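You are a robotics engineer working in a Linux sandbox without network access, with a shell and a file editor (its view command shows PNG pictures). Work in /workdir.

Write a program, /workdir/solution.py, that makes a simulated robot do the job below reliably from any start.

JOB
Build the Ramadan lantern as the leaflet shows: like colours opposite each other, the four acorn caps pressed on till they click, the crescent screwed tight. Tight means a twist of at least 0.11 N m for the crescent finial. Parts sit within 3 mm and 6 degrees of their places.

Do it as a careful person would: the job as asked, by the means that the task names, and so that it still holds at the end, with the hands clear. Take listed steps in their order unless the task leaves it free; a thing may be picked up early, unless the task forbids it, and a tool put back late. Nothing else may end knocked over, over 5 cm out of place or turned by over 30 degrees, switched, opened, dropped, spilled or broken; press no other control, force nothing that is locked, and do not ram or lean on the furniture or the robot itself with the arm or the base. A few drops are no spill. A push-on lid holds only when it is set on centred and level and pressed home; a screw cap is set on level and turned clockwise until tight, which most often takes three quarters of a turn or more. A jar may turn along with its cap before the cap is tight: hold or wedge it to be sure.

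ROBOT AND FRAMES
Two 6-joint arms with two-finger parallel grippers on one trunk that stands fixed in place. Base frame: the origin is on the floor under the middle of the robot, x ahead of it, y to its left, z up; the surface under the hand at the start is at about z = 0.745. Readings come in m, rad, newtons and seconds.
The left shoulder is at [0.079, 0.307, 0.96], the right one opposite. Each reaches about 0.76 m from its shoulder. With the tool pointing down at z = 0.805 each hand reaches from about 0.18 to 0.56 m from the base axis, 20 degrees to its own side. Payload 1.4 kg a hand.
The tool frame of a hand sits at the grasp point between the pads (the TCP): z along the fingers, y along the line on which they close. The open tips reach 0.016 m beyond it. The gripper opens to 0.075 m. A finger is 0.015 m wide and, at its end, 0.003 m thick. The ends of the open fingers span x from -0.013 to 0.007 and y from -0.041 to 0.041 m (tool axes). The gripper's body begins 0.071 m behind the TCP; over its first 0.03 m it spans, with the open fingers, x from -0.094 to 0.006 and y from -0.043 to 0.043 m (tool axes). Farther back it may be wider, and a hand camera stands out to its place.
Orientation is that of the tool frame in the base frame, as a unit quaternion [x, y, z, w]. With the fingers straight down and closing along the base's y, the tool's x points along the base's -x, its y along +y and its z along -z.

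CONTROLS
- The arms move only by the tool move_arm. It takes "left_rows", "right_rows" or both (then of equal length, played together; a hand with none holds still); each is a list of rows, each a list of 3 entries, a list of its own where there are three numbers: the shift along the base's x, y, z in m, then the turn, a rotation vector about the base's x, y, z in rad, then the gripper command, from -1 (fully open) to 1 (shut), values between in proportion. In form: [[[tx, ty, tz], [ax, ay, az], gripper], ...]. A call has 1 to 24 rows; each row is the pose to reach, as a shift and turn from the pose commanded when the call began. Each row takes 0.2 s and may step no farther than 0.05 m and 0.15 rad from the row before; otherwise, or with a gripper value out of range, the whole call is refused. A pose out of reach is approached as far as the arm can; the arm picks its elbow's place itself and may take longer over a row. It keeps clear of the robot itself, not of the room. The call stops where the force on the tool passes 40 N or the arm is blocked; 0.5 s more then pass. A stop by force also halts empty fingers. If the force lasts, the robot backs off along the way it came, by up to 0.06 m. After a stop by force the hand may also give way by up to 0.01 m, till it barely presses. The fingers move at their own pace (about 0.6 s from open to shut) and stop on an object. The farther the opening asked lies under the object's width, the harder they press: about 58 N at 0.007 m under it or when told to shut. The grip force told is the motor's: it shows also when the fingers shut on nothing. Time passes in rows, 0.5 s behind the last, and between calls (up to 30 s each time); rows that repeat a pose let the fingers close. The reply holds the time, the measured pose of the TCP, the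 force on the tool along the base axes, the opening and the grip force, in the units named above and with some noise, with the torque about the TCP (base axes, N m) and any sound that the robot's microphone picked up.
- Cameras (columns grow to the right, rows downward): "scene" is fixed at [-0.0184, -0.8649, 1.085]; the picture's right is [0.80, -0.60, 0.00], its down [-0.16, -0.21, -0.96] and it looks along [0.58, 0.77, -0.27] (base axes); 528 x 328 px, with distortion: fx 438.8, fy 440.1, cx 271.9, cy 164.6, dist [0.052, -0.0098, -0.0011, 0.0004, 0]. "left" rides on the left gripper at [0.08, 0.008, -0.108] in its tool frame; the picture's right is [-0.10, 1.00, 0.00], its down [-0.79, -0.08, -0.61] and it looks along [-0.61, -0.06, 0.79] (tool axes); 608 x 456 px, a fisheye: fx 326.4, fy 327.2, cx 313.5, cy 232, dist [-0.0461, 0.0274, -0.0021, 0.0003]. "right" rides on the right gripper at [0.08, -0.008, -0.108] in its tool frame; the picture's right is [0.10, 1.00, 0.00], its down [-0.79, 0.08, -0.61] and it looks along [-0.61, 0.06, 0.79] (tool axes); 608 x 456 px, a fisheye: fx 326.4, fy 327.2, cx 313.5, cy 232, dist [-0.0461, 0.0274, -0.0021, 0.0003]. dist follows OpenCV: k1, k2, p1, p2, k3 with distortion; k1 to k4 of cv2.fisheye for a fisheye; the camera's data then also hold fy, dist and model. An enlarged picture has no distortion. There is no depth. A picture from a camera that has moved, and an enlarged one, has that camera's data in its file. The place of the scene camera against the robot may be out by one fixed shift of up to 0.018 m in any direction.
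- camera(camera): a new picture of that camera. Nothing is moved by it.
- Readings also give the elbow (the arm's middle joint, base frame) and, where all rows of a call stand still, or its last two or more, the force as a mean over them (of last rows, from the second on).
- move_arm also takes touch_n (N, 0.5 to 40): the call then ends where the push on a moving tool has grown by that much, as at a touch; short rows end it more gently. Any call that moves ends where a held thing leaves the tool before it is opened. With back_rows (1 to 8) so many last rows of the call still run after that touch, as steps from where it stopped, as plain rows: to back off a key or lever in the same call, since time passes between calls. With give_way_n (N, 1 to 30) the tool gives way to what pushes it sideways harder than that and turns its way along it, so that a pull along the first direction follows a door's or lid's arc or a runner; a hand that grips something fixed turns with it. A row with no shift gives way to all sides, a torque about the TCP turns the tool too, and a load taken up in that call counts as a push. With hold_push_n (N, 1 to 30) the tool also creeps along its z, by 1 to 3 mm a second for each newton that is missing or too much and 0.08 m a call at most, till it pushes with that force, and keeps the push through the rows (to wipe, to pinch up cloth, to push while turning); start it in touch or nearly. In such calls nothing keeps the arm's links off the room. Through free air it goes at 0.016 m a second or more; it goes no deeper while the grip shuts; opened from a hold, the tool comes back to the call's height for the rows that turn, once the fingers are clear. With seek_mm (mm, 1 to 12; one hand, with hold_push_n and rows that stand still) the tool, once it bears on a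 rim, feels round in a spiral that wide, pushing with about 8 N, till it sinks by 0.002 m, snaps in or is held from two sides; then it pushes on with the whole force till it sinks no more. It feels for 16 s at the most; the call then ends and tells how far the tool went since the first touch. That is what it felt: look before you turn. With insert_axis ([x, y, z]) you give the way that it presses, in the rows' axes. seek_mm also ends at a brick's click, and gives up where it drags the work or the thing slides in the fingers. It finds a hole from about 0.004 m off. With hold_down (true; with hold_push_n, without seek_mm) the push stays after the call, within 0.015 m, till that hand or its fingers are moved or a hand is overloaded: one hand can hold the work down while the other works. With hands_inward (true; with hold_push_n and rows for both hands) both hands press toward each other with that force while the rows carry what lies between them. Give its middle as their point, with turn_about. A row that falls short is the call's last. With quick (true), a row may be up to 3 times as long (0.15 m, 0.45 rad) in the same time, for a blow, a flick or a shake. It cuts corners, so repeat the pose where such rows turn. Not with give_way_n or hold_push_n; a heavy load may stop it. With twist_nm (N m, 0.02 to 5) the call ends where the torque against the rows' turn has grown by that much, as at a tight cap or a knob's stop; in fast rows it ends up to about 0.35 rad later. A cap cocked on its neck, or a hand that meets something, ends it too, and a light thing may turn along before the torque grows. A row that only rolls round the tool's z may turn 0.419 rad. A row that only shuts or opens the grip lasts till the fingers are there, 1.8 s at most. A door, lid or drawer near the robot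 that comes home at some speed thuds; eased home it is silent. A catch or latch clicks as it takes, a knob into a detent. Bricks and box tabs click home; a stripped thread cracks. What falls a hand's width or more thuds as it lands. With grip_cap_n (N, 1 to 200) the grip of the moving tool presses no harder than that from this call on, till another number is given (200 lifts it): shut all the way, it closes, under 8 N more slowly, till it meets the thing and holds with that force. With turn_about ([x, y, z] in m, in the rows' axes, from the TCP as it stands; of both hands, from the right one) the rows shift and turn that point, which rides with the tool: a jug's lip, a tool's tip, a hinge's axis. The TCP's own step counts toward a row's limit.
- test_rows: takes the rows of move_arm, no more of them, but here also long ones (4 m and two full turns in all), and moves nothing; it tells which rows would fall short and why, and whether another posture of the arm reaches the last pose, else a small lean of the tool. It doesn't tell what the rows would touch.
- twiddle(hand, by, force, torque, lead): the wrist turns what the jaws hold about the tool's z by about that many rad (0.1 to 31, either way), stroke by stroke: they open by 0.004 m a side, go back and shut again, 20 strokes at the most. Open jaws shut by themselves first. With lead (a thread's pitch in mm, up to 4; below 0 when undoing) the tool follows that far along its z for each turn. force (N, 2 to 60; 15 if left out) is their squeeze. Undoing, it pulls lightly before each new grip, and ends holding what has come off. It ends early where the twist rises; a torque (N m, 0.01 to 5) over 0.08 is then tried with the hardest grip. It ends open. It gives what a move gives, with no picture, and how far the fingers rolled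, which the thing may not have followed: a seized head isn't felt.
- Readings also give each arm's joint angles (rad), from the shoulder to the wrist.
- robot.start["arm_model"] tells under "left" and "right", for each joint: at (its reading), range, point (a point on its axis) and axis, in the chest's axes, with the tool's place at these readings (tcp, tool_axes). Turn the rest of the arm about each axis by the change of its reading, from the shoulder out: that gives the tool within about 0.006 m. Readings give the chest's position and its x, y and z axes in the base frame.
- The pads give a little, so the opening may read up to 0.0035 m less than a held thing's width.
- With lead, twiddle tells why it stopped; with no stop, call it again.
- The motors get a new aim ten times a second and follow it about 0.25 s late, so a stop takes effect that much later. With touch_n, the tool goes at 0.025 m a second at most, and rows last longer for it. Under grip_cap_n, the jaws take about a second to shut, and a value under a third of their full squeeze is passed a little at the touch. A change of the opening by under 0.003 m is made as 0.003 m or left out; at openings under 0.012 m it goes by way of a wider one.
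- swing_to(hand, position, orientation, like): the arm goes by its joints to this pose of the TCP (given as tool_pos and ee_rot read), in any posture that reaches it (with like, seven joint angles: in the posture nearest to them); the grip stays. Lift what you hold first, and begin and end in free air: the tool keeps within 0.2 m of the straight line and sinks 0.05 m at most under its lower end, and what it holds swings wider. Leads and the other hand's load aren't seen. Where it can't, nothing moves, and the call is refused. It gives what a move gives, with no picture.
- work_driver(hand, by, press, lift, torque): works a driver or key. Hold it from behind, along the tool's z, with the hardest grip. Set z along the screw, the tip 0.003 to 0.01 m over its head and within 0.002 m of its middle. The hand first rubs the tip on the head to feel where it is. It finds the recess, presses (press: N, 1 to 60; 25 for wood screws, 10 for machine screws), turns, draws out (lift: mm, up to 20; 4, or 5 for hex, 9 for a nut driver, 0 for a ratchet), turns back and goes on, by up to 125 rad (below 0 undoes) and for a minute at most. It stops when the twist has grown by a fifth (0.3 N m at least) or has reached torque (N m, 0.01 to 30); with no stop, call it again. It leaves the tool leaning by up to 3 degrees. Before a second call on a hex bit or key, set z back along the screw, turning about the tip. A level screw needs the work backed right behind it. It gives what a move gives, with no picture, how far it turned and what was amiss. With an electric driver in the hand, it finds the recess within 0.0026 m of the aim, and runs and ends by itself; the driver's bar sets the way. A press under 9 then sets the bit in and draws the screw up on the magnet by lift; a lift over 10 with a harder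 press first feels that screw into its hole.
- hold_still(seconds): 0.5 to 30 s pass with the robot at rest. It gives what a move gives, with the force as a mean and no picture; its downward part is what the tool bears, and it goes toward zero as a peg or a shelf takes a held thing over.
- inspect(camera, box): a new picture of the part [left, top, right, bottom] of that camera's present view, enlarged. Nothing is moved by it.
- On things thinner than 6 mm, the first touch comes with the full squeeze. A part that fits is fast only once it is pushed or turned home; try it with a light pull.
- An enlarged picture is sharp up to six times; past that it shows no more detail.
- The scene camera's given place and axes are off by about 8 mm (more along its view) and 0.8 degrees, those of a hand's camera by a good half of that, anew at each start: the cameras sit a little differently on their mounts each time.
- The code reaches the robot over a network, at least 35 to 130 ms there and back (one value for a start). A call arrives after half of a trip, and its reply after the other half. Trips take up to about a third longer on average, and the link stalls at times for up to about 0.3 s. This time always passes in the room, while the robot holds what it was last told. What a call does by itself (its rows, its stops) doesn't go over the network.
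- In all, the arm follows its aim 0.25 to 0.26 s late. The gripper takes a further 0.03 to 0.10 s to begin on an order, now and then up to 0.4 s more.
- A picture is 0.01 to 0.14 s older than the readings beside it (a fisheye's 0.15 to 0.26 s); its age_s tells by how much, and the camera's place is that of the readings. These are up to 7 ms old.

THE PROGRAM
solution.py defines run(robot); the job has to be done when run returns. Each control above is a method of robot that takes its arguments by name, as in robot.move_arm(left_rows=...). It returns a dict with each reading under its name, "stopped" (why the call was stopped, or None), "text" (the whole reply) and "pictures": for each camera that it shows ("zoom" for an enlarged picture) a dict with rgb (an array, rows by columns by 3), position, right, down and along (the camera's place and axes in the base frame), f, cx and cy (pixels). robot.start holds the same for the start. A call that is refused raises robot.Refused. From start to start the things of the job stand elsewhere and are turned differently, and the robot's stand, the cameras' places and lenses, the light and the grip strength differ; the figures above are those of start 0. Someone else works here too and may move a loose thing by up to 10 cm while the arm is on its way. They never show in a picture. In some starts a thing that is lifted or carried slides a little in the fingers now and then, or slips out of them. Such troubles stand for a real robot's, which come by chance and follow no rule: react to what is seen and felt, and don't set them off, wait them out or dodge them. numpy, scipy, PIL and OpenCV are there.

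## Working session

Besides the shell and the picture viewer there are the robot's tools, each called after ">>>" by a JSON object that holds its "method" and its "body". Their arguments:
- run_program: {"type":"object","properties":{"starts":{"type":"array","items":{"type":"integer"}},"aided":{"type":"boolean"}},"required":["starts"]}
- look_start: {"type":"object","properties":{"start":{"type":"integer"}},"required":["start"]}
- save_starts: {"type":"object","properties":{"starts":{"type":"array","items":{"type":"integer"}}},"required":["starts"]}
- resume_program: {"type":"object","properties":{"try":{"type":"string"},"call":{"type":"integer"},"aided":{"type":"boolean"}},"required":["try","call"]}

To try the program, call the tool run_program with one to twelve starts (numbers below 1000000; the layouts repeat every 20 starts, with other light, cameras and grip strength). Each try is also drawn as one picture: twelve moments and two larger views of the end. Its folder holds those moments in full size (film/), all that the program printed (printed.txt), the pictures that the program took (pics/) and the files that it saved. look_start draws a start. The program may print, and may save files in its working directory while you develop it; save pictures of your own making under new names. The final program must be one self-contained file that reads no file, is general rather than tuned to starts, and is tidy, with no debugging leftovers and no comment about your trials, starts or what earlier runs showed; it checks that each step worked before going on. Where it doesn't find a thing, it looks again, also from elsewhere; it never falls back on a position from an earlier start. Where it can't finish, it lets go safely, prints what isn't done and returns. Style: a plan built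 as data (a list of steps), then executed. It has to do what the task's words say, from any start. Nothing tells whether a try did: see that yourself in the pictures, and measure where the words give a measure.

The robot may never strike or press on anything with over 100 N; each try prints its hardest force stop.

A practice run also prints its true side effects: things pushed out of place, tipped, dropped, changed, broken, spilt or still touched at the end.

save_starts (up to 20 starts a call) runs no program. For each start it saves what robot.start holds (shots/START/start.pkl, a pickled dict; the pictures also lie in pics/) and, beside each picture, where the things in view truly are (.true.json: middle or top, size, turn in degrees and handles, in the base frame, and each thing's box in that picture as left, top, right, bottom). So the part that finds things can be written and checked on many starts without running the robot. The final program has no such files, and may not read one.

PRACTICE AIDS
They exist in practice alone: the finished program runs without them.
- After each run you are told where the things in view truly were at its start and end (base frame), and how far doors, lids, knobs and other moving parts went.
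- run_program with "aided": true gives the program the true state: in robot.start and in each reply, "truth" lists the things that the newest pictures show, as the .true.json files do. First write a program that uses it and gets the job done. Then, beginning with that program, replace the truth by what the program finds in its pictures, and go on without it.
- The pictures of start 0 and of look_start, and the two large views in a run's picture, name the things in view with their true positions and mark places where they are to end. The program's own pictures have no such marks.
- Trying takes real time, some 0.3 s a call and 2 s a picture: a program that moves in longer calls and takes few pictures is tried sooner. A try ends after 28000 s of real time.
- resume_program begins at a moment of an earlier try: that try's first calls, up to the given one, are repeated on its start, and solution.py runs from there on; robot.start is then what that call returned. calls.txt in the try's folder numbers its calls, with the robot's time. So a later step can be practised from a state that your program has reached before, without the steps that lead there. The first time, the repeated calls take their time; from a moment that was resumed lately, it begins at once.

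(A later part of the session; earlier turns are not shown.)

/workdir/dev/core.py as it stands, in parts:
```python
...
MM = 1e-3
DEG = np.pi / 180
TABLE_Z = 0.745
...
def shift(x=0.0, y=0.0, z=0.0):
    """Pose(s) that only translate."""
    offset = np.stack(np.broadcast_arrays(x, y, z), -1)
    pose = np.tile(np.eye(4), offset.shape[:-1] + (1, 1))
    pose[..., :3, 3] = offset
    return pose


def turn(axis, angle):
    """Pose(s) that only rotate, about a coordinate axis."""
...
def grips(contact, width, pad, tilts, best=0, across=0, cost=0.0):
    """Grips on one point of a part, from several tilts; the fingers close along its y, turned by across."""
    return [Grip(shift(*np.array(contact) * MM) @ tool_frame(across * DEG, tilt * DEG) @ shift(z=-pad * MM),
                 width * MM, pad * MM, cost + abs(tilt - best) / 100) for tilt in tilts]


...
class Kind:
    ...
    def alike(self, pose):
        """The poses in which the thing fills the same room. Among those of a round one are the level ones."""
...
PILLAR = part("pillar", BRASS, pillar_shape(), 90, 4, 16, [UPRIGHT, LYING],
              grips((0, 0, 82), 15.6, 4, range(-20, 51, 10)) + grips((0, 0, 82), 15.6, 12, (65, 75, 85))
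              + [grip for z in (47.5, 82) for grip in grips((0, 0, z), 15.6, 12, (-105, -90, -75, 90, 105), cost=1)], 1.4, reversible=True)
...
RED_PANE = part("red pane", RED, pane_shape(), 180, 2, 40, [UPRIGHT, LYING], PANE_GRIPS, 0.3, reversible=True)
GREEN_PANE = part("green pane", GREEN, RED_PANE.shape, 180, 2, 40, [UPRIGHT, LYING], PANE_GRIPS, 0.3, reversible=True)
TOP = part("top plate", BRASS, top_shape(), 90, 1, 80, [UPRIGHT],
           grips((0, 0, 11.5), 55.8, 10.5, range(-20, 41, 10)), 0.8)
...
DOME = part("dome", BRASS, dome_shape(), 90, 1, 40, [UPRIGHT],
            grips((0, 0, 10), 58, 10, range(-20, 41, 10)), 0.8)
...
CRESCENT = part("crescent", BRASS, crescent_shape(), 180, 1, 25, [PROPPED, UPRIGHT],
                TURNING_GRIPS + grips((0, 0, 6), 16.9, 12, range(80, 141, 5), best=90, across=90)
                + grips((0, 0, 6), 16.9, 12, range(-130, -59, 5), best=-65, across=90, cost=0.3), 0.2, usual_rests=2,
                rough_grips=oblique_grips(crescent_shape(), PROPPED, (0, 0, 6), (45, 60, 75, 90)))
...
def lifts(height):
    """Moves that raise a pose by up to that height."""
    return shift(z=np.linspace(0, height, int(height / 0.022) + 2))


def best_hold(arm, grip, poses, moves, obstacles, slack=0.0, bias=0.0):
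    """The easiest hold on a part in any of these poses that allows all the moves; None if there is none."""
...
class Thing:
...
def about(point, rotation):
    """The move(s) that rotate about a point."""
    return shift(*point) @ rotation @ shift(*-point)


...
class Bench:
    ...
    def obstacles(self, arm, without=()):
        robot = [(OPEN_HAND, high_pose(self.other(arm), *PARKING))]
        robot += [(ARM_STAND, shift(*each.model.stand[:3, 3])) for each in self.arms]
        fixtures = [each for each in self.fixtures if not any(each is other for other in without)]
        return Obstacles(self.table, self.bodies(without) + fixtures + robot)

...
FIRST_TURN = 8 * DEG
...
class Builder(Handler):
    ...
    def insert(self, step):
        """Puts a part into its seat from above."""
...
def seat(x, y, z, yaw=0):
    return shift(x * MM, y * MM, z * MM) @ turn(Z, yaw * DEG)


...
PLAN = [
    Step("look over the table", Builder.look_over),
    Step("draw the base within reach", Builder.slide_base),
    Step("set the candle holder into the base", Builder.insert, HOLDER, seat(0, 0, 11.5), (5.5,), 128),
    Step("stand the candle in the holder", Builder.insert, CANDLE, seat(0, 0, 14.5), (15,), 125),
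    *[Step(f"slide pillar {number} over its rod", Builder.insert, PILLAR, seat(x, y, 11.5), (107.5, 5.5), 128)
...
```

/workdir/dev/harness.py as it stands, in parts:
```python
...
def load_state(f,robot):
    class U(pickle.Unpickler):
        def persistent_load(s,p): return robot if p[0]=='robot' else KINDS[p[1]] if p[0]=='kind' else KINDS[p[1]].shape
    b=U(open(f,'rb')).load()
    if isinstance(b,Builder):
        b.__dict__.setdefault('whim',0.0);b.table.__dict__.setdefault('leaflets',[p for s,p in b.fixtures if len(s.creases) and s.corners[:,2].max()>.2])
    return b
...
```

>>> {"method": "run_program", "body": {"starts": [41,42,43,44,45,46,47,48,49,50,51,52], "aided": false}}

```text
start 41: the program ran to its end; ended at 3026 s after 1346 calls; force stops 0; side effects: none; picture: runs/033_start41/film.png
truly, at the start (base frame, m): brass lantern base middle [0.461, 0.01, 0.805], turned -74.0 degrees; grooved pillar middle [0.345, 0.216, 0.797], turned -90.0 degrees; grooved pillar middle [0.409, 0.215, 0.797], turned -90.0 degrees; grooved pillar middle [0.473, 0.215, 0.797], turned -90.0 degrees; grooved pillar middle [0.537, 0.214, 0.797], turned -90.0 degrees; red glass pane middle [0.382, 0.415, 0.794], turned -90.0 degrees; green glass pane middle [0.381, 0.31, 0.794], turned -90.0 degrees; green glass pane middle [0.502, 0.414, 0.794], turned -90.0 degrees; red glass pane middle [0.501, 0.309, 0.794], turned -90.0 degrees; candle holder middle [0.366, -0.148, 0.759], turned -14.0 degrees; battery candle middle [0.356, -0.225, 0.781], turned -42.0 degrees; lantern top plate middle [0.472, -0.184, 0.758], turned -84.0 degrees; lantern dome middle [0.529, -0.288, 0.786], turned 150.0 degrees; acorn cap middle [0.366, -0.373, 0.757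], turned -140.0 degrees; acorn cap middle [0.409, -0.271, 0.757], turned 149.0 degrees; acorn cap middle [0.498, -0.385, 0.757], turned -5.0 degrees
truly, at the end (base frame, m): brass lantern base middle [0.363, -0.005, 0.805], turned -54.0 degrees; grooved pillar middle [0.371, 0.051, 0.804], turned -143.0 degrees; grooved pillar middle [0.419, -0.014, 0.804], turned -144.0 degrees; grooved pillar middle [0.307, 0.003, 0.804], turned -54.0 degrees; grooved pillar middle [0.354, -0.061, 0.804], turned -144.0 degrees; red glass pane middle [0.395, 0.019, 0.806], turned 126.0 degrees; green glass pane middle [0.339, 0.027, 0.806], turned -144.0 degrees; green glass pane middle [0.386, -0.038, 0.806], turned 36.0 degrees; red glass pane middle [0.33, -0.029, 0.806], turned 126.0 degrees; lantern top plate middle [0.362, -0.005, 0.86], turned 126.0 degrees; lantern dome middle [0.362, -0.006, 0.896], turned -143.0 degrees; acorn cap middle [0.419, -0.014, 0.865], turned -60.0 degrees; acorn cap middle [0.354, -0.061, 0.865], turned -125.0 degrees; acorn cap middle [0.307, 0.003, 0.865], turned -147.0 degrees; acorn cap middle [0.371, 0.051, 0.865], turned -136.0 degrees; crescent finial middle [0.385, -0.218, 0.756], turned -89.0 degrees
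While trying to screw the crescent onto the dome: the crescent cannot be turned the right way
While trying to screw the crescent onto the dome: the crescent cannot be turned the right way
While trying to screw the crescent onto the dome: the crescent cannot be turned the right way
While trying to screw the crescent onto the dome: the crescent cannot be turned the right way
While trying to screw the crescent onto the dome: the crescent cannot be turned the right way
While trying to screw the crescent onto the dome: the right arm was stopped: stopped in row 6 (right hand): the held thing left the tool; the commanded pose is now the measured one
While trying to screw the crescent onto the dome: the crescent cannot be turned the right way
While trying to screw the crescent onto the dome: the crescent cannot be turned the right way
While trying to screw the crescent onto the dome: the crescent cannot be turned the right way
While trying to screw the crescent onto the dome: the crescent cannot be turned the right way
Giving up, since 10 tries have failed. Not done:
- screw the crescent onto the dome

start 42: the program ran to its end; ended at 2766 s after 1174 calls; force stops 0; side effects: none; picture: runs/033_start42/film.png
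truly, at the start (base frame, m): brass lantern base middle [0.485, 0.102, 0.805], turned -65.0 degrees; grooved pillar middle [0.391, 0.317, 0.797], turned -93.0 degrees; grooved pillar middle [0.455, 0.314, 0.797], turned -93.0 degrees; grooved pillar middle [0.518, 0.31, 0.797], turned -93.0 degrees; grooved pillar middle [0.582, 0.307, 0.797], turned -93.0 degrees; red glass pane middle [0.438, 0.515, 0.794], turned -93.0 degrees; green glass pane middle [0.432, 0.41, 0.794], turned -93.0 degrees; green glass pane middle [0.557, 0.508, 0.794], turned -93.0 degrees; red glass pane middle [0.552, 0.404, 0.794], turned -93.0 degrees; candle holder middle [0.439, -0.145, 0.759], turned -31.0 degrees; battery candle middle [0.372, -0.166, 0.781], turned -64.0 degrees; lantern top plate middle [0.545, -0.093, 0.758], turned -90.0 degrees; lantern dome middle [0.565, -0.208, 0.786], turned -90.0 degrees; acorn cap middle [0.595, -0.284, 0.757], turned 121.0 degrees; acorn cap middle [0.451, -0.085, 0.757], turned 121.0 degrees; acorn cap middle [0.37, -0.301, 0.757], turned -115.0 degrees
truly, at the end (base frame, m): brass lantern base middle [0.352, 0.073, 0.805], turned -59.0 degrees; grooved pillar middle [0.407, 0.06, 0.804], turned -149.0 degrees; grooved pillar middle [0.297, 0.087, 0.804], turned 31.0 degrees; grooved pillar middle [0.338, 0.019, 0.804], turned -149.0 degrees; green glass pane middle [0.372, 0.04, 0.806], turned -149.0 degrees; red glass pane middle [0.318, 0.053, 0.806], turned 121.0 degrees; lantern top plate middle [0.352, 0.073, 0.86], turned -60.0 degrees; lantern dome middle [0.352, 0.073, 0.896], turned -61.0 degrees; acorn cap middle [0.407, 0.06, 0.865], turned -41.0 degrees; acorn cap middle [0.366, 0.128, 0.865], turned 9.0 degrees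; acorn cap middle [0.339, 0.019, 0.865], turned -75.0 degrees; acorn cap middle [0.297, 0.087, 0.865], turned 7.0 degrees; crescent finial middle [0.352, 0.073, 0.948], turned -151.0 degrees; pane tray middle [0.493, 0.422, 0.758], turned -93.0 degrees; fittings tray middle [0.495, -0.164, 0.751], turned -90.0 degrees
While trying to slide a red pane into the grooves: the red pane is not where it was
While trying to set the dome into the collar: the dome is not where it was
While trying to screw the crescent onto the dome: the crescent cannot be got at
The lantern is built.

start 43: the program ran to its end; ended at 2536 s after 1045 calls; force stops 0; side effects: none; picture: runs/033_start43/film.png
truly, at the start (base frame, m): brass lantern base middle [0.403, -0.068, 0.805], turned -97.0 degrees; grooved pillar middle [0.297, 0.123, 0.797], turned -92.0 degrees; grooved pillar middle [0.361, 0.121, 0.797], turned -92.0 degrees; grooved pillar middle [0.425, 0.119, 0.797], turned -92.0 degrees; grooved pillar middle [0.489, 0.117, 0.797], turned -92.0 degrees; red glass pane middle [0.339, 0.322, 0.794], turned -92.0 degrees; green glass pane middle [0.336, 0.217, 0.794], turned -92.0 degrees; green glass pane middle [0.459, 0.318, 0.794], turned -92.0 degrees; red glass pane middle [0.456, 0.213, 0.794], turned -92.0 degrees; candle holder middle [0.347, -0.261, 0.759], turned 45.0 degrees; battery candle middle [0.397, -0.401, 0.781], turned -75.0 degrees; lantern top plate middle [0.445, -0.293, 0.758], turned -90.0 degrees; lantern dome middle [0.467, -0.46, 0.786], turned 28.0 degrees; acorn cap middle [0.295, -0.381, 0.757], turned 44.0 degrees; acorn cap middle [0.565, -0.405, 0.752], turned -8.0 degrees; acorn cap middle [0.308, -0.316, 0.757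], turned -94.0 degrees
truly, at the end (base frame, m): brass lantern base middle [0.352, -0.01, 0.805], turned -98.0 degrees; grooved pillar middle [0.386, -0.055, 0.804], turned 172.0 degrees; grooved pillar middle [0.397, 0.024, 0.804], turned -98.0 degrees; grooved pillar middle [0.317, 0.035, 0.804], turned -98.0 degrees; grooved pillar middle [0.307, -0.044, 0.804], turned 173.0 degrees; red glass pane middle [0.392, -0.015, 0.806], turned 82.0 degrees; green glass pane middle [0.347, -0.049, 0.806], turned -8.0 degrees; green glass pane middle [0.358, 0.03, 0.806], turned 172.0 degrees; red glass pane middle [0.312, -0.005, 0.806], turned -97.0 degrees; battery candle middle [0.351, -0.012, 0.791], turned 30.0 degrees; lantern top plate middle [0.352, -0.01, 0.86], turned -9.0 degrees; lantern dome middle [0.352, -0.01, 0.896], turned 80.0 degrees; acorn cap middle [0.397, 0.024, 0.865], turned -68.0 degrees; acorn cap middle [0.307, -0.045, 0.865], turned -84.0 degrees; acorn cap middle [0.386, -0.055, 0.865], turned -96.0 degrees; acorn cap middle [0.318, 0.034, 0.865], turned -37.0 degrees
While trying to set the candle holder into the base: the candle holder has moved
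The lantern is built.

start 44: the program ran to its end; ended at 2654 s after 1118 calls; force stops 0; side effects: none; picture: runs/033_start44/film.png
truly, at the start (base frame, m): brass lantern base middle [0.45, 0.057, 0.805], turned -107.0 degrees; grooved pillar middle [0.299, 0.257, 0.797], turned -90.0 degrees; grooved pillar middle [0.363, 0.257, 0.797], turned -90.0 degrees; grooved pillar middle [0.427, 0.257, 0.797], turned -90.0 degrees; grooved pillar middle [0.491, 0.257, 0.797], turned -90.0 degrees; red glass pane middle [0.335, 0.457, 0.794], turned -90.0 degrees; green glass pane middle [0.335, 0.352, 0.794], turned -90.0 degrees; green glass pane middle [0.455, 0.457, 0.794], turned -90.0 degrees; red glass pane middle [0.455, 0.352, 0.794], turned -90.0 degrees; candle holder middle [0.292, -0.134, 0.759], turned 86.0 degrees; battery candle middle [0.352, -0.091, 0.781], turned -136.0 degrees; lantern top plate middle [0.443, -0.148, 0.758], turned -92.0 degrees; lantern dome middle [0.493, -0.284, 0.786], turned 52.0 degrees; acorn cap middle [0.313, -0.289, 0.757], turned -121.0 degrees; acorn cap middle [0.322, -0.352, 0.757], turned 158.0 degrees; acorn cap middle [0.286, -0.226, 0.757], turned 136.0 degrees
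truly, at the end (base frame, m): brass lantern base middle [0.35, 0.05, 0.805], turned -142.0 degrees; grooved pillar middle [0.357, 0.106, 0.805], turned 128.0 degrees; grooved pillar middle [0.294, 0.057, 0.804], turned 38.0 degrees; grooved pillar middle [0.407, 0.043, 0.804], turned -142.0 degrees; grooved pillar middle [0.344, -0.006, 0.804], turned -51.0 degrees; red glass pane middle [0.382, 0.074, 0.806], turned 129.0 degrees; green glass pane middle [0.375, 0.019, 0.806], turned -142.0 degrees; green glass pane middle [0.325, 0.082, 0.806], turned -142.0 degrees; red glass pane middle [0.319, 0.025, 0.806], turned 128.0 degrees; lantern top plate middle [0.35, 0.05, 0.86], turned 127.0 degrees; lantern dome middle [0.35, 0.05, 0.897], turned 126.0 degrees; acorn cap middle [0.357, 0.106, 0.865], turned -53.0 degrees; acorn cap middle [0.344, -0.007, 0.865], turned -160.0 degrees; acorn cap middle [0.406, 0.043, 0.865], turned -85.0 degrees; acorn cap middle [0.294, 0.056, 0.865], turned 86.0 degrees; crescent finial middle [0.35, 0.05, 0.948], turned -144.0 degrees
While trying to look over the table: the left arm's views of the base do not agree
The lantern is built.

start 45: the program ran to its end; ended at 963 s after 450 calls; force stops 0; side effects: fanous pane2 is still touched; picture: runs/033_start45/film.png
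truly, at the start (base frame, m): brass lantern base middle [0.454, -0.094, 0.805], turned -100.0 degrees; grooved pillar middle [0.357, 0.119, 0.797], turned -91.0 degrees; grooved pillar middle [0.421, 0.118, 0.797], turned -91.0 degrees; grooved pillar middle [0.485, 0.117, 0.797], turned -91.0 degrees; grooved pillar middle [0.549, 0.116, 0.797], turned -91.0 degrees; red glass pane middle [0.397, 0.318, 0.794], turned -91.0 degrees; green glass pane middle [0.395, 0.213, 0.794], turned -91.0 degrees; green glass pane middle [0.517, 0.316, 0.794], turned -91.0 degrees; red glass pane middle [0.515, 0.211, 0.794], turned -91.0 degrees; candle holder middle [0.351, -0.267, 0.759], turned -86.0 degrees; battery candle middle [0.382, -0.351, 0.781], turned -41.0 degrees; lantern top plate middle [0.487, -0.287, 0.758], turned -86.0 degrees; lantern dome middle [0.516, -0.4, 0.786], turned -86.0 degrees; acorn cap middle [0.437, -0.368, 0.757], turned 127.0 degrees; acorn cap middle [0.385, -0.414, 0.757], turned -155.0 degrees; acorn cap middle [0.331, -0.472, 0.757], turned 11.0 degrees
truly, at the end (base frame, m): brass lantern base middle [0.363, -0.021, 0.805], turned -52.0 degrees; grooved pillar middle [0.37, 0.036, 0.804], turned -142.0 degrees; grooved pillar middle [0.419, -0.028, 0.804], turned -142.0 degrees; grooved pillar middle [0.307, -0.013, 0.804], turned -142.0 degrees; grooved pillar middle [0.356, -0.077, 0.804], turned -143.0 degrees; red glass pane middle [0.394, 0.004, 0.806], turned 128.0 degrees; green glass pane middle [0.252, -0.164, 0.746], turned -58.0 degrees; green glass pane middle [0.516, 0.316, 0.836], turned -91.0 degrees; red glass pane middle [0.331, -0.045, 0.806], turned -52.0 degrees; candle holder middle [0.363, -0.022, 0.766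], turned -1.0 degrees; battery candle middle [0.363, -0.022, 0.791], turned -26.0 degrees; lantern top plate middle [0.487, -0.287, 0.758], turned -86.0 degrees; lantern dome middle [0.516, -0.4, 0.786], turned -86.0 degrees; acorn cap middle [0.385, -0.414, 0.757], turned -155.0 degrees; acorn cap middle [0.331, -0.472, 0.757], turned 11.0 degrees; acorn cap middle [0.567, -0.451, 0.757], turned -8.0 degrees
While trying to draw the base within reach: the right arm was stopped: stopped in row 22 (right hand): the held thing left the tool; the commanded pose is now the measured one
While trying to draw the base within reach: the lantern is not where it was
While trying to slide a green pane into the grooves: the green pane is not where it was
While trying to slide a green pane into the grooves: the green pane cannot be set down as it is held
While trying to slide a green pane into the grooves: the green pane cannot be set down as it is held
While trying to slide a green pane into the grooves: the green pane cannot be set down as it is held
While trying to slide a green pane into the grooves: the green pane cannot be set down as it is held
While trying to slide a green pane into the grooves: the green pane cannot be set down as it is held
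While trying to slide a green pane into the grooves: the green pane cannot be set down as it is held
While trying to slide a green pane into the grooves: the green pane cannot be set down as it is held
While trying to slide a green pane into the grooves: the green pane cannot be set down as it is held
While trying to slide a green pane into the grooves: the green pane cannot be set down as it is held
Giving up, since 10 tries have failed. Not done:
- slide a green pane into the grooves
- slide a green pane into the grooves
- lay the top plate over the rods
- press acorn cap 1 onto its rod
- press acorn cap 2 onto its rod
- press acorn cap 3 onto its rod
- press acorn cap 4 onto its rod
- set the dome into the collar
- screw the crescent onto the dome
While clearing the hands: the green pane cannot be set down as it is held
While clearing the hands: the green pane cannot be set down as it is held
While clearing the hands: the green pane cannot be set down as it is held

start 46: the program ran to its end; ended at 2537 s after 1064 calls; force stops 0; side effects: none; picture: runs/033_start46/film.png
truly, at the start (base frame, m): brass lantern base middle [0.413, 0.035, 0.805], turned -65.0 degrees; grooved pillar middle [0.349, 0.207, 0.797], turned -90.0 degrees; grooved pillar middle [0.413, 0.207, 0.797], turned -90.0 degrees; grooved pillar middle [0.477, 0.207, 0.797], turned -90.0 degrees; grooved pillar middle [0.541, 0.207, 0.797], turned -90.0 degrees; red glass pane middle [0.385, 0.407, 0.794], turned -90.0 degrees; green glass pane middle [0.385, 0.302, 0.794], turned -90.0 degrees; green glass pane middle [0.505, 0.407, 0.794], turned -90.0 degrees; red glass pane middle [0.505, 0.302, 0.794], turned -90.0 degrees; candle holder middle [0.323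, -0.32, 0.759], turned 7.0 degrees; battery candle middle [0.504, -0.405, 0.781], turned -178.0 degrees; lantern top plate middle [0.439, -0.204, 0.758], turned -4.0 degrees; lantern dome middle [0.43, -0.319, 0.786], turned -160.0 degrees; acorn cap middle [0.529, -0.205, 0.757], turned -77.0 degrees; acorn cap middle [0.558, -0.275, 0.757], turned -128.0 degrees; acorn cap middle [0.565, -0.349, 0.757], turned 3.0 degrees
truly, at the end (base frame, m): brass lantern base middle [0.357, -0.011, 0.805], turned -114.0 degrees; grooved pillar middle [0.41, 0.009, 0.804], turned -115.0 degrees; grooved pillar middle [0.377, -0.064, 0.804], turned -113.0 degrees; grooved pillar middle [0.337, 0.042, 0.804], turned -24.0 degrees; grooved pillar middle [0.304, -0.031, 0.804], turned 156.0 degrees; red glass pane middle [0.32, 0.006, 0.806], turned 66.0 degrees; green glass pane middle [0.34, -0.048, 0.806], turned 156.0 degrees; green glass pane middle [0.374, 0.026, 0.806], turned 155.0 degrees; red glass pane middle [0.393, -0.027, 0.806], turned 66.0 degrees; lantern top plate middle [0.357, -0.011, 0.86], turned -116.0 degrees; lantern dome middle [0.357, -0.011, 0.896], turned -117.0 degrees; acorn cap middle [0.377, -0.064, 0.865], turned -83.0 degrees; acorn cap middle [0.304, -0.031, 0.865], turned -117.0 degrees; acorn cap middle [0.337, 0.042, 0.865], turned 61.0 degrees; acorn cap middle [0.41, 0.009, 0.865], turned -119.0 degrees; crescent finial middle [0.357, -0.011, 0.948], turned -27.0 degrees
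The lantern is built.

start 47: the program ran to its end; ended at 2442 s after 1039 calls; force stops 0; side effects: none; picture: runs/033_start47/film.png
truly, at the start (base frame, m): brass lantern base middle [0.384, -0.045, 0.805], turned -104.0 degrees; grooved pillar middle [0.299, 0.161, 0.797], turned -91.0 degrees; grooved pillar middle [0.363, 0.16, 0.797], turned -91.0 degrees; grooved pillar middle [0.427, 0.158, 0.797], turned -91.0 degrees; grooved pillar middle [0.491, 0.157, 0.797], turned -91.0 degrees; red glass pane middle [0.339, 0.36, 0.794], turned -91.0 degrees; green glass pane middle [0.337, 0.255, 0.794], turned -91.0 degrees; green glass pane middle [0.459, 0.358, 0.794], turned -91.0 degrees; red glass pane middle [0.457, 0.253, 0.794], turned -91.0 degrees; candle holder middle [0.289, -0.218, 0.759], turned -115.0 degrees; battery candle middle [0.326, -0.413, 0.781], turned 157.0 degrees; lantern top plate middle [0.408, -0.221, 0.758], turned -87.0 degrees; lantern dome middle [0.47, -0.349, 0.786], turned -87.0 degrees; acorn cap middle [0.408, -0.373, 0.757], turned 81.0 degrees; acorn cap middle [0.406, -0.439, 0.757], turned 90.0 degrees; acorn cap middle [0.483, -0.414, 0.757], turned -82.0 degrees
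truly, at the end (base frame, m): brass lantern base middle [0.343, -0.005, 0.805], turned -92.0 degrees; grooved pillar middle [0.384, 0.034, 0.804], turned -2.0 degrees; grooved pillar middle [0.381, -0.046, 0.804], turned 177.0 degrees; grooved pillar middle [0.304, 0.036, 0.805], turned -92.0 degrees; grooved pillar middle [0.301, -0.044, 0.804], turned 178.0 degrees; red glass pane middle [0.303, -0.004, 0.806], turned 88.0 degrees; green glass pane middle [0.341, -0.044, 0.806], turned -2.0 degrees; green glass pane middle [0.343, 0.036, 0.806], turned 178.0 degrees; red glass pane middle [0.382, -0.006, 0.806], turned -92.0 degrees; lantern top plate middle [0.343, -0.005, 0.86], turned 177.0 degrees; lantern dome middle [0.343, -0.005, 0.896], turned -4.0 degrees; acorn cap middle [0.384, 0.034, 0.865], turned -41.0 degrees; acorn cap middle [0.302, -0.044, 0.865], turned -92.0 degrees; acorn cap middle [0.382, -0.046, 0.865], turned -98.0 degrees; acorn cap middle [0.304, 0.036, 0.865], turned 108.0 degrees; crescent finial middle [0.343, -0.005, 0.948], turned 175.0 degrees
While trying to lay the top plate over the rods: the top plate does not go in
The lantern is built.

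start 48: the program ran to its end; ended at 2509 s after 1038 calls; force stops 0; side effects: none; picture: runs/033_start48/film.png
truly, at the start (base frame, m): brass lantern base middle [0.423, 0.007, 0.805], turned -104.0 degrees; grooved pillar middle [0.299, 0.157, 0.797], turned -90.0 degrees; grooved pillar middle [0.363, 0.157, 0.797], turned -90.0 degrees; grooved pillar middle [0.427, 0.157, 0.797], turned -90.0 degrees; grooved pillar middle [0.491, 0.157, 0.797], turned -90.0 degrees; red glass pane middle [0.335, 0.357, 0.794], turned -90.0 degrees; green glass pane middle [0.335, 0.252, 0.794], turned -90.0 degrees; green glass pane middle [0.455, 0.357, 0.794], turned -90.0 degrees; red glass pane middle [0.455, 0.252, 0.794], turned -90.0 degrees; candle holder middle [0.29, -0.221, 0.759], turned -94.0 degrees; battery candle middle [0.275, -0.429, 0.781], turned 166.0 degrees; lantern top plate middle [0.422, -0.262, 0.758], turned -94.0 degrees; lantern dome middle [0.468, -0.376, 0.786], turned 48.0 degrees; acorn cap middle [0.368, -0.348, 0.757], turned 160.0 degrees; acorn cap middle [0.348, -0.231, 0.757], turned 3.0 degrees; acorn cap middle [0.384, -0.383, 0.757], turned 138.0 degrees
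truly, at the end (base frame, m): brass lantern base middle [0.354, 0.017, 0.805], turned -112.0 degrees; grooved pillar middle [0.331, 0.07, 0.804], turned -22.0 degrees; grooved pillar middle [0.405, 0.04, 0.804], turned -112.0 degrees; grooved pillar middle [0.376, -0.034, 0.804], turned -112.0 degrees; grooved pillar middle [0.301, -0.005, 0.804], turned 159.0 degrees; red glass pane middle [0.39, 0.003, 0.806], turned 68.0 degrees; green glass pane middle [0.339, -0.019, 0.806], turned -22.0 degrees; green glass pane middle [0.368, 0.055, 0.806], turned 158.0 degrees; red glass pane middle [0.316, 0.032, 0.806], turned -112.0 degrees; lantern top plate middle [0.354, 0.017, 0.86], turned -23.0 degrees; lantern dome middle [0.354, 0.017, 0.896], turned 156.0 degrees; acorn cap middle [0.302, -0.005, 0.865], turned -95.0 degrees; acorn cap middle [0.331, 0.069, 0.865], turned -52.0 degrees; acorn cap middle [0.406, 0.04, 0.865], turned -45.0 degrees; acorn cap middle [0.376, -0.035, 0.865], turned -98.0 degrees; crescent finial middle [0.354, 0.017, 0.948], turned 156.0 degrees
While trying to slide a red pane into the grooves: there is no free way for the right hand
The lantern is built.

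start 49: the program ran to its end; ended at 2812 s after 1166 calls; force stops 0; side effects: none; picture: runs/033_start49/film.png
truly, at the start (base frame, m): brass lantern base middle [0.446, 0.106, 0.805], turned -60.0 degrees; grooved pillar middle [0.291, 0.266, 0.797], turned -93.0 degrees; grooved pillar middle [0.355, 0.263, 0.797], turned -93.0 degrees; grooved pillar middle [0.419, 0.26, 0.797], turned -93.0 degrees; grooved pillar middle [0.483, 0.257, 0.797], turned -93.0 degrees; red glass pane middle [0.337, 0.464, 0.794], turned -93.0 degrees; green glass pane middle [0.332, 0.359, 0.794], turned -93.0 degrees; green glass pane middle [0.457, 0.458, 0.794], turned -93.0 degrees; red glass pane middle [0.451, 0.353, 0.794], turned -93.0 degrees; candle holder middle [0.31, -0.113, 0.759], turned -90.0 degrees; battery candle middle [0.347, -0.183, 0.781], turned 122.0 degrees; lantern top plate middle [0.445, -0.143, 0.758], turned -90.0 degrees; lantern dome middle [0.496, -0.278, 0.786], turned -90.0 degrees; acorn cap middle [0.285, -0.201, 0.757], turned -24.0 degrees; acorn cap middle [0.581, -0.305, 0.752], turned -62.0 degrees; acorn cap middle [0.269, -0.101, 0.757], turned 133.0 degrees
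truly, at the end (base frame, m): brass lantern base middle [0.377, 0.031, 0.805], turned -89.0 degrees; grooved pillar middle [0.337, -0.01, 0.804], turned 1.0 degrees; grooved pillar middle [0.336, 0.071, 0.804], turned -89.0 degrees; grooved pillar middle [0.418, -0.009, 0.804], turned -90.0 degrees; green glass pane middle [0.378, -0.009, 0.806], turned -179.0 degrees; red glass pane middle [0.336, 0.03, 0.806], turned 91.0 degrees; lantern top plate middle [0.377, 0.031, 0.86], turned -91.0 degrees; lantern dome middle [0.377, 0.031, 0.896], turned -92.0 degrees; acorn cap middle [0.417, 0.071, 0.865], turned 55.0 degrees; acorn cap middle [0.417, -0.009, 0.865], turned -95.0 degrees; acorn cap middle [0.337, -0.01, 0.865], turned -151.0 degrees; acorn cap middle [0.337, 0.07, 0.865], turned 137.0 degrees; crescent finial middle [0.377, 0.031, 0.948], turned 176.0 degrees; pane tray middle [0.392, 0.371, 0.758], turned -93.0 degrees; fittings tray middle [0.395, -0.213, 0.751], turned -90.0 degrees
While trying to press acorn cap 2 onto its rod: the acorn cap cannot be set down as it is held
While trying to press acorn cap 2 onto its rod: the acorn cap cannot be set down as it is held
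While trying to press acorn cap 2 onto its rod: the acorn cap cannot be set down as it is held
While trying to set the dome into the collar: the right arm was stopped: stopped in row 8 (right hand): the held thing left the tool; the commanded pose is now the measured one
The lantern is built.

start 50: the program ran to its end; ended at 2477 s after 1056 calls; force stops 0; side effects: none; picture: runs/033_start50/film.png
truly, at the start (base frame, m): brass lantern base middle [0.526, 0.111, 0.805], turned -76.0 degrees; grooved pillar middle [0.394, 0.273, 0.797], turned -93.0 degrees; grooved pillar middle [0.458, 0.269, 0.797], turned -93.0 degrees; grooved pillar middle [0.522, 0.265, 0.797], turned -93.0 degrees; grooved pillar middle [0.586, 0.262, 0.797], turned -93.0 degrees; red glass pane middle [0.441, 0.47, 0.794], turned -93.0 degrees; green glass pane middle [0.435, 0.365, 0.794], turned -93.0 degrees; green glass pane middle [0.561, 0.463, 0.794], turned -93.0 degrees; red glass pane middle [0.555, 0.359, 0.794], turned -93.0 degrees; candle holder middle [0.383, -0.125, 0.759], turned -174.0 degrees; battery candle middle [0.378, -0.269, 0.781], turned 49.0 degrees; lantern top plate middle [0.533, -0.169, 0.758], turned -92.0 degrees; lantern dome middle [0.577, -0.285, 0.786], turned -115.0 degrees; acorn cap middle [0.433, -0.34, 0.757], turned 146.0 degrees; acorn cap middle [0.488, -0.34, 0.757], turned -95.0 degrees; acorn cap middle [0.665, -0.2, 0.752], turned 31.0 degrees
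truly, at the end (base frame, m): brass lantern base middle [0.357, 0.012, 0.805], turned -119.0 degrees; grooved pillar middle [0.411, 0.028, 0.804], turned -119.0 degrees; grooved pillar middle [0.373, -0.043, 0.804], turned -119.0 degrees; grooved pillar middle [0.341, 0.066, 0.804], turned -119.0 degrees; grooved pillar middle [0.302, -0.004, 0.804], turned 151.0 degrees; red glass pane middle [0.391, -0.007, 0.806], turned 61.0 degrees; green glass pane middle [0.338, -0.023, 0.806], turned 151.0 degrees; green glass pane middle [0.375, 0.047, 0.806], turned 151.0 degrees; red glass pane middle [0.321, 0.032, 0.806], turned 62.0 degrees; lantern top plate middle [0.357, 0.012, 0.86], turned -30.0 degrees; lantern dome middle [0.357, 0.012, 0.896], turned -31.0 degrees; acorn cap middle [0.373, -0.043, 0.865], turned -56.0 degrees; acorn cap middle [0.411, 0.028, 0.865], turned -134.0 degrees; acorn cap middle [0.341, 0.066, 0.865], turned 80.0 degrees; acorn cap middle [0.302, -0.004, 0.865], turned -101.0 degrees; crescent finial middle [0.357, 0.012, 0.948], turned -31.0 degrees
While trying to slide a red pane into the grooves: the right arm was stopped: it fell short
While trying to slide a red pane into the grooves: the right arm was stopped: it fell short
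The lantern is built.

start 51: the program ran to its end; ended at 3327 s after 1447 calls; force stops 0; side effects: none; picture: runs/033_start51/film.png
truly, at the start (base frame, m): brass lantern base middle [0.503, 0.124, 0.805], turned -68.0 degrees; grooved pillar middle [0.4, 0.305, 0.797], turned -88.0 degrees; grooved pillar middle [0.464, 0.307, 0.797], turned -88.0 degrees; grooved pillar middle [0.528, 0.308, 0.797], turned -88.0 degrees; grooved pillar middle [0.592, 0.31, 0.797], turned -88.0 degrees; red glass pane middle [0.43, 0.506, 0.794], turned -88.0 degrees; green glass pane middle [0.433, 0.401, 0.794], turned -88.0 degrees; green glass pane middle [0.55, 0.509, 0.794], turned -88.0 degrees; red glass pane middle [0.553, 0.404, 0.794], turned -88.0 degrees; candle holder middle [0.397, -0.045, 0.759], turned 26.0 degrees; battery candle middle [0.46, -0.101, 0.781], turned 15.0 degrees; lantern top plate middle [0.559, -0.075, 0.758], turned -4.0 degrees; lantern dome middle [0.603, -0.251, 0.786], turned 30.0 degrees; acorn cap middle [0.445, -0.303, 0.757], turned 20.0 degrees; acorn cap middle [0.489, -0.24, 0.757], turned 117.0 degrees; acorn cap middle [0.398, -0.18, 0.757], turned -11.0 degrees
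truly, at the end (base frame, m): brass lantern base middle [0.359, 0.075, 0.805], turned -45.0 degrees; grooved pillar middle [0.416, 0.075, 0.804], turned -135.0 degrees; grooved pillar middle [0.302, 0.075, 0.804], turned 44.0 degrees; grooved pillar middle [0.359, 0.018, 0.804], turned -134.0 degrees; green glass pane middle [0.387, 0.047, 0.806], turned -135.0 degrees; red glass pane middle [0.33, 0.046, 0.806], turned 135.0 degrees; lantern top plate middle [0.359, 0.074, 0.86], turned 45.0 degrees; lantern dome middle [0.359, 0.074, 0.896], turned 134.0 degrees; acorn cap middle [0.359, 0.018, 0.865], turned 116.0 degrees; acorn cap middle [0.36, 0.131, 0.865], turned 30.0 degrees; acorn cap middle [0.416, 0.074, 0.865], turned -70.0 degrees; acorn cap middle [0.303, 0.075, 0.865], turned -97.0 degrees; crescent finial middle [0.398, -0.269, 0.756], turned 1.0 degrees; pane tray middle [0.493, 0.417, 0.758], turned -88.0 degrees; fittings tray middle [0.503, -0.161, 0.751], turned -85.0 degrees
While trying to press acorn cap 3 onto its rod: the acorn cap is not where it was
While trying to screw the crescent onto the dome: the crescent cannot be turned the right way
While trying to screw the crescent onto the dome: the crescent cannot be turned the right way
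While trying to screw the crescent onto the dome: the crescent cannot be turned the right way
While trying to screw the crescent onto the dome: the crescent cannot be turned the right way
While trying to screw the crescent onto the dome: the crescent cannot be turned the right way
While trying to screw the crescent onto the dome: the crescent cannot be turned the right way
While trying to screw the crescent onto the dome: the crescent cannot be turned the right way
While trying to screw the crescent onto the dome: the crescent cannot be turned the right way
While trying to screw the crescent onto the dome: the crescent cannot be turned the right way
While trying to screw the crescent onto the dome: the crescent cannot be turned the right way
Giving up, since 10 tries have failed. Not done:
- screw the crescent onto the dome

start 52: the program ran to its end; ended at 2601 s after 1082 calls; force stops 0; side effects: none; picture: runs/033_start52/film.png
truly, at the start (base frame, m): brass lantern base middle [0.431, -0.008, 0.805], turned -110.0 degrees; grooved pillar middle [0.353, 0.223, 0.797], turned -91.0 degrees; grooved pillar middle [0.417, 0.222, 0.797], turned -91.0 degrees; grooved pillar middle [0.481, 0.22, 0.797], turned -91.0 degrees; grooved pillar middle [0.545, 0.219, 0.797], turned -91.0 degrees; red glass pane middle [0.394, 0.422, 0.794], turned -91.0 degrees; green glass pane middle [0.392, 0.318, 0.794], turned -91.0 degrees; green glass pane middle [0.514, 0.42, 0.794], turned -91.0 degrees; red glass pane middle [0.511, 0.315, 0.794], turned -91.0 degrees; candle holder middle [0.325, -0.153, 0.759], turned 107.0 degrees; battery candle middle [0.365, -0.245, 0.781], turned 18.0 degrees; lantern top plate middle [0.476, -0.224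, 0.758], turned 30.0 degrees; lantern dome middle [0.528, -0.343, 0.786], turned 6.0 degrees; acorn cap middle [0.473, -0.328, 0.757], turned 26.0 degrees; acorn cap middle [0.325, -0.288, 0.757], turned -170.0 degrees; acorn cap middle [0.365, -0.341, 0.757], turned -76.0 degrees
truly, at the end (base frame, m): brass lantern base middle [0.359, 0.005, 0.805], turned -130.0 degrees; grooved pillar middle [0.364, -0.051, 0.804], turned -130.0 degrees; grooved pillar middle [0.354, 0.062, 0.804], turned -40.0 degrees; grooved pillar middle [0.303, 0.0, 0.804], turned -130.0 degrees; red glass pane middle [0.329, 0.031, 0.806], turned 50.0 degrees; green glass pane middle [0.334, -0.026, 0.806], turned 140.0 degrees; lantern top plate middle [0.359, 0.005, 0.86], turned -131.0 degrees; lantern dome middle [0.359, 0.005, 0.896], turned 48.0 degrees; acorn cap middle [0.354, 0.061, 0.865], turned 134.0 degrees; acorn cap middle [0.303, 0.0, 0.865], turned -103.0 degrees; acorn cap middle [0.365, -0.051, 0.865], turned -121.0 degrees; acorn cap middle [0.416, 0.01, 0.865], turned -115.0 degrees; crescent finial middle [0.359, 0.005, 0.948], turned 144.0 degrees; fittings tray middle [0.432, -0.269, 0.751], turned -90.0 degrees; pane tray middle [0.451, 0.331, 0.758], turned -91.0 degrees
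While trying to press acorn cap 4 onto its rod: the acorn cap has moved
The lantern is built.
```

```bash
cd /workdir && ls runs/033_start41 runs/033_start41/film && ls runs/033_start41/pics | wc -l && tail -5 runs/033_start41/calls.txt | cut -c1-250
```

```text
runs/033_start41:
calls.txt
film
film.png
pics
printed.txt
solution.py

runs/033_start41/film:
00_0s.png
01_56s.png
02_162s.png
03_273s.png
04_437s.png
05_671s.png
06_1024s.png
07_1267s.png
08_1564s.png
09_1928s.png
10_2643s.png
11_3026s.png
676
1342 3018.9 s move_arm
1343 3020.5 s move_arm
1344 3021.5 s move_arm
1345 3023.8 s move_arm
1346 3026.2 s move_arm
```

View /workdir/runs/033_start45/film.png

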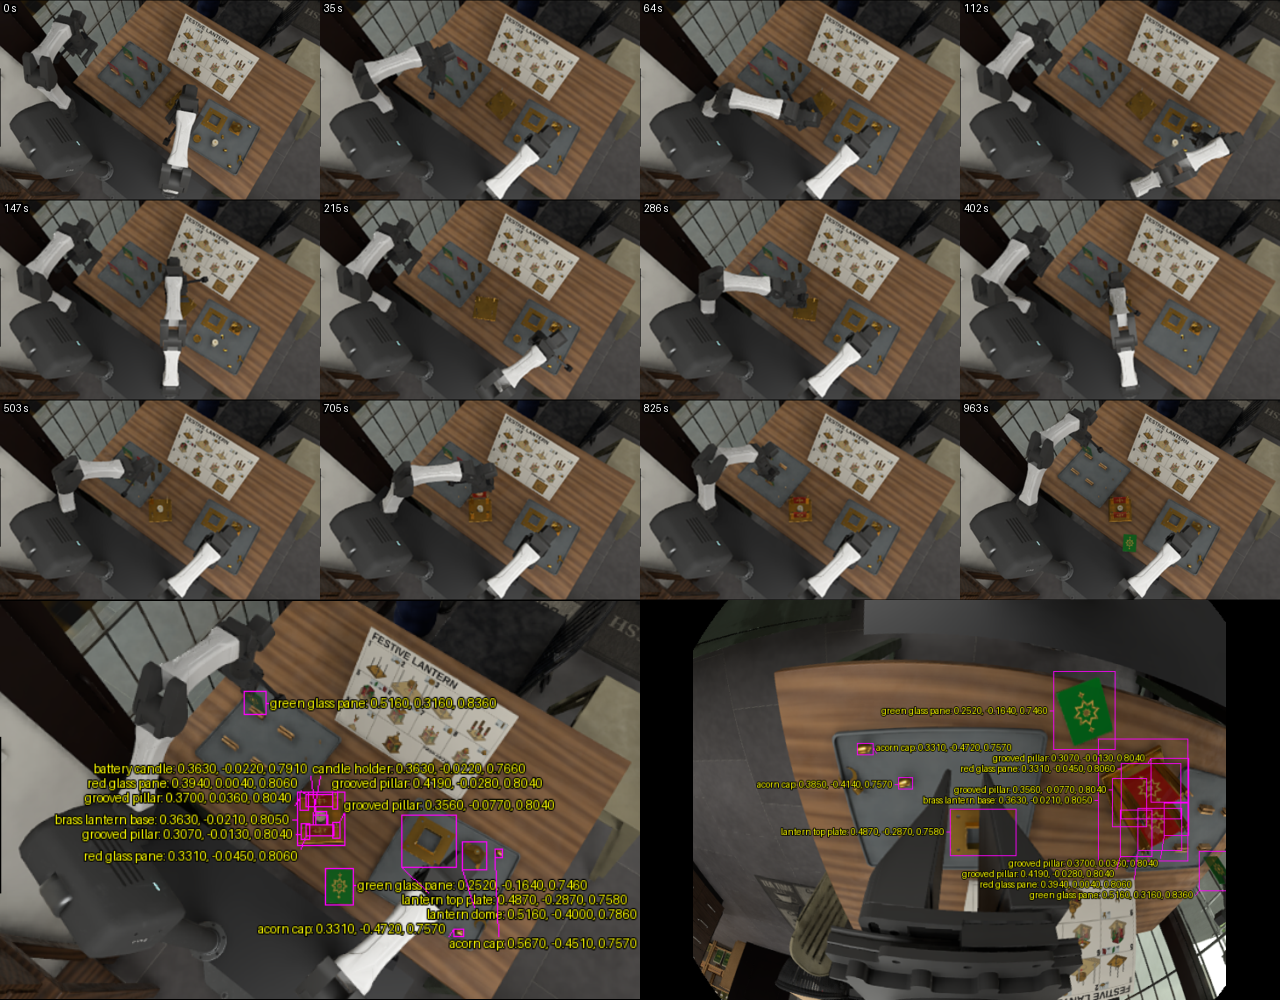

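```bash
cd /workdir && export OMP_NUM_THREADS=1 OPENBLAS_NUM_THREADS=1
cat > dev/reach.py <<'EOF'
import sys; sys.path.insert(0,'/workdir/dev')
from harness import *
b=load_state('/workdir/runs/031_start33/state01.pkl',None);[a.__dict__.update(held=None,grip=None,way_out=None) for a in b.arms]
b.loose=[];b.fixtures=[]
def best(step,arm,grips,seats,twist=0):
    seats=np.concatenate([step.kind.alike(s) for s in seats])
    moves=np.concatenate([lifts(step.clear*MM),[about(b.lantern[:3,3],turn(Z,-twist))]])
    ob=b.obstacles(arm)
    hs=[best_hold(arm,g,b.lantern@seats,moves,ob) for g in grips]
    return min([h.cost+h.grip.cost for h in hs if h],default=np.inf)
R,L=b.arms
f=lambda c:' -- ' if c>99 else '%4.1f'%c
for x,y in eval(sys.argv[1]):
  print('x,y',x,y,'  yaw: pillarsL(worst) panesL x4 | topR domeR | crescent R(0) R(90) L(0) L(90)')
  for yaw in range(-45,45,10):
    b.lantern=shift(x,y,TABLE_Z)@turn(Z,yaw*DEG);b.built=[];row=[];pil=[]
    for i,s in enumerate(PLAN):
        if s.kind is PILLAR: pil.append(best(s,L,PILLAR.grips[:11],[s.seat]))
        if s.kind in(RED_PANE,GREEN_PANE): row.append(best(s,L,s.kind.grips,[s.seat]))
        if s.kind in(TOP,DOME): row.append(best(s,R,s.kind.grips,[s.seat]))
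        if s.kind is CRESCENT: row+=[best(s,a,s.kind.grips[8:],[s.seat@turn(Z,t*DEG)],FIRST_TURN) for a in(R,L) for t in(0,90)]
        if s.kind: b.built.append(Thing(s.kind,s.seat))
    print('  %3d'%yaw,f(max(pil)),'|',*map(f,row),flush=True)
EOF
(python3 dev/reach.py "[(0.36,-0.02),(0.34,0.0)]" > /tmp/r1.txt 2>&1 & python3 dev/reach.py "[(0.36,0.07),(0.34,0.04)]" > /tmp/r2.txt 2>&1; wait); cat /tmp/r1.txt /tmp/r2.txt
```

```text
x,y 0.36 -0.02   yaw: pillarsL(worst) panesL x4 | topR domeR | crescent R(0) R(90) L(0) L(90)
  -45  0.8 |  --   1.0  0.7  0.7  0.6  0.6  0.7  --   --   0.7
  -35  0.8 |  --   0.8  0.7  0.7  0.6  0.6  0.7  --   --   0.7
  -25  0.8 |  1.2  0.8  0.7  0.7  0.6  0.6  0.8  1.2  1.2  0.7
  -15  0.9 |  1.0  0.7  0.8  0.7  0.7  0.7  0.8  1.2  1.2  0.8
   -5  0.9 |  0.9  0.7  0.8  0.7  0.7  0.7  0.9  1.1  1.0  0.9
    5  0.9 |  0.8  0.7  0.9  0.7  0.7  0.7  1.1  0.9  0.8  1.1
   15  0.9 |  0.8  0.7  1.0  0.7  0.6  0.7  1.3  0.8  0.8  1.3
   25  0.8 |  0.7  0.7  1.4  0.8  0.6  0.6  1.2  0.7  0.7  1.2
   35  0.8 |  0.7  0.7  --   0.9  0.6  0.6  --   0.7  0.7  -- 
x,y 0.34 0.0   yaw: pillarsL(worst) panesL x4 | topR domeR | crescent R(0) R(90) L(0) L(90)
  -45  0.7 |  --   0.8  0.7  0.7  0.6  0.6  0.7  --   --   0.7
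  -35  0.8 |  1.6  0.8  0.7  0.7  0.6  0.6  0.7  --   --   0.7
  -25  0.8 |  0.9  0.7  0.7  0.6  0.6  0.6  0.8  1.4  1.2  0.8
  -15  0.8 |  0.8  0.7  0.7  0.7  0.6  0.6  0.8  1.2  1.2  0.9
   -5  0.8 |  0.7  0.7  0.7  0.7  0.7  0.7  0.9  1.4  1.1  1.0
    5  0.8 |  0.7  0.7  0.8  0.7  0.7  0.7  1.0  0.9  0.9  1.1
   15  0.8 |  0.7  0.6  0.8  0.7  0.7  0.7  1.2  0.9  0.8  1.3
   25  0.8 |  0.7  0.6  1.1  0.7  0.6  0.6  1.2  0.8  0.7  1.2
   35  0.7 |  0.7  0.7  --   0.8  0.6  0.6  1.5  0.7  0.7  -- 
x,y 0.36 0.07   yaw: pillarsL(worst) panesL x4 | topR domeR | crescent R(0) R(90) L(0) L(90)
  -45  0.7 |  1.1  0.7  0.6  0.6  0.9  0.9  0.6  --   --   0.9
  -35  0.7 |  1.3  0.7  0.6  0.6  0.9  0.9  0.6  --   --   0.9
  -25  0.7 |  0.9  0.7  0.6  0.6  0.8  0.8  0.7  --   --   0.9
  -15  0.7 |  0.8  0.7  0.7  0.6  0.8  0.8  0.7  1.2  1.2  0.9
   -5  0.7 |  0.7  0.7  0.7  0.6  0.9  0.9  0.8  1.2  1.2  0.9
    5  0.7 |  0.7  0.7  0.7  0.6  0.9  0.9  0.9  1.0  1.1  1.0
   15  0.7 |  0.7  0.6  0.7  0.7  0.9  0.9  1.0  0.8  0.9  1.2
   25  0.7 |  0.7  0.6  0.8  0.7  0.8  0.8  1.3  0.7  0.8  1.2
   35  0.7 |  0.6  0.6  0.9  0.7  0.8  0.8  1.3  0.7  0.8  1.2
x,y 0.34 0.04   yaw: pillarsL(worst) panesL x4 | topR domeR | crescent R(0) R(90) L(0) L(90)
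  -45  0.7 |  --   0.8  0.6  0.6  0.7  0.7  0.7  --   --   0.8
  -35  0.7 |  1.2  0.7  0.6  0.6  0.7  0.7  0.7  --   --   0.9
  -25  0.7 |  0.9  0.7  0.7  0.6  0.6  0.6  0.7  --   1.3  1.0
  -15  0.7 |  0.8  0.7  0.7  0.6  0.8  0.7  0.7  1.2  1.1  0.9
   -5  0.7 |  0.7  0.7  0.7  0.6  0.8  0.7  0.8  1.4  1.2  1.0
    5  0.7 |  0.7  0.6  0.7  0.7  0.8  0.7  0.9  1.0  1.0  1.1
   15  0.7 |  0.7  0.6  0.7  0.7  0.8  0.7  1.1  0.9  0.8  1.5
   25  0.7 |  0.7  0.6  0.8  0.7  0.8  0.7  1.3  0.8  0.8  1.2
   35  0.7 |  0.6  0.6  1.0  0.7  0.6  0.6  1.3  0.7  0.8  1.3
```

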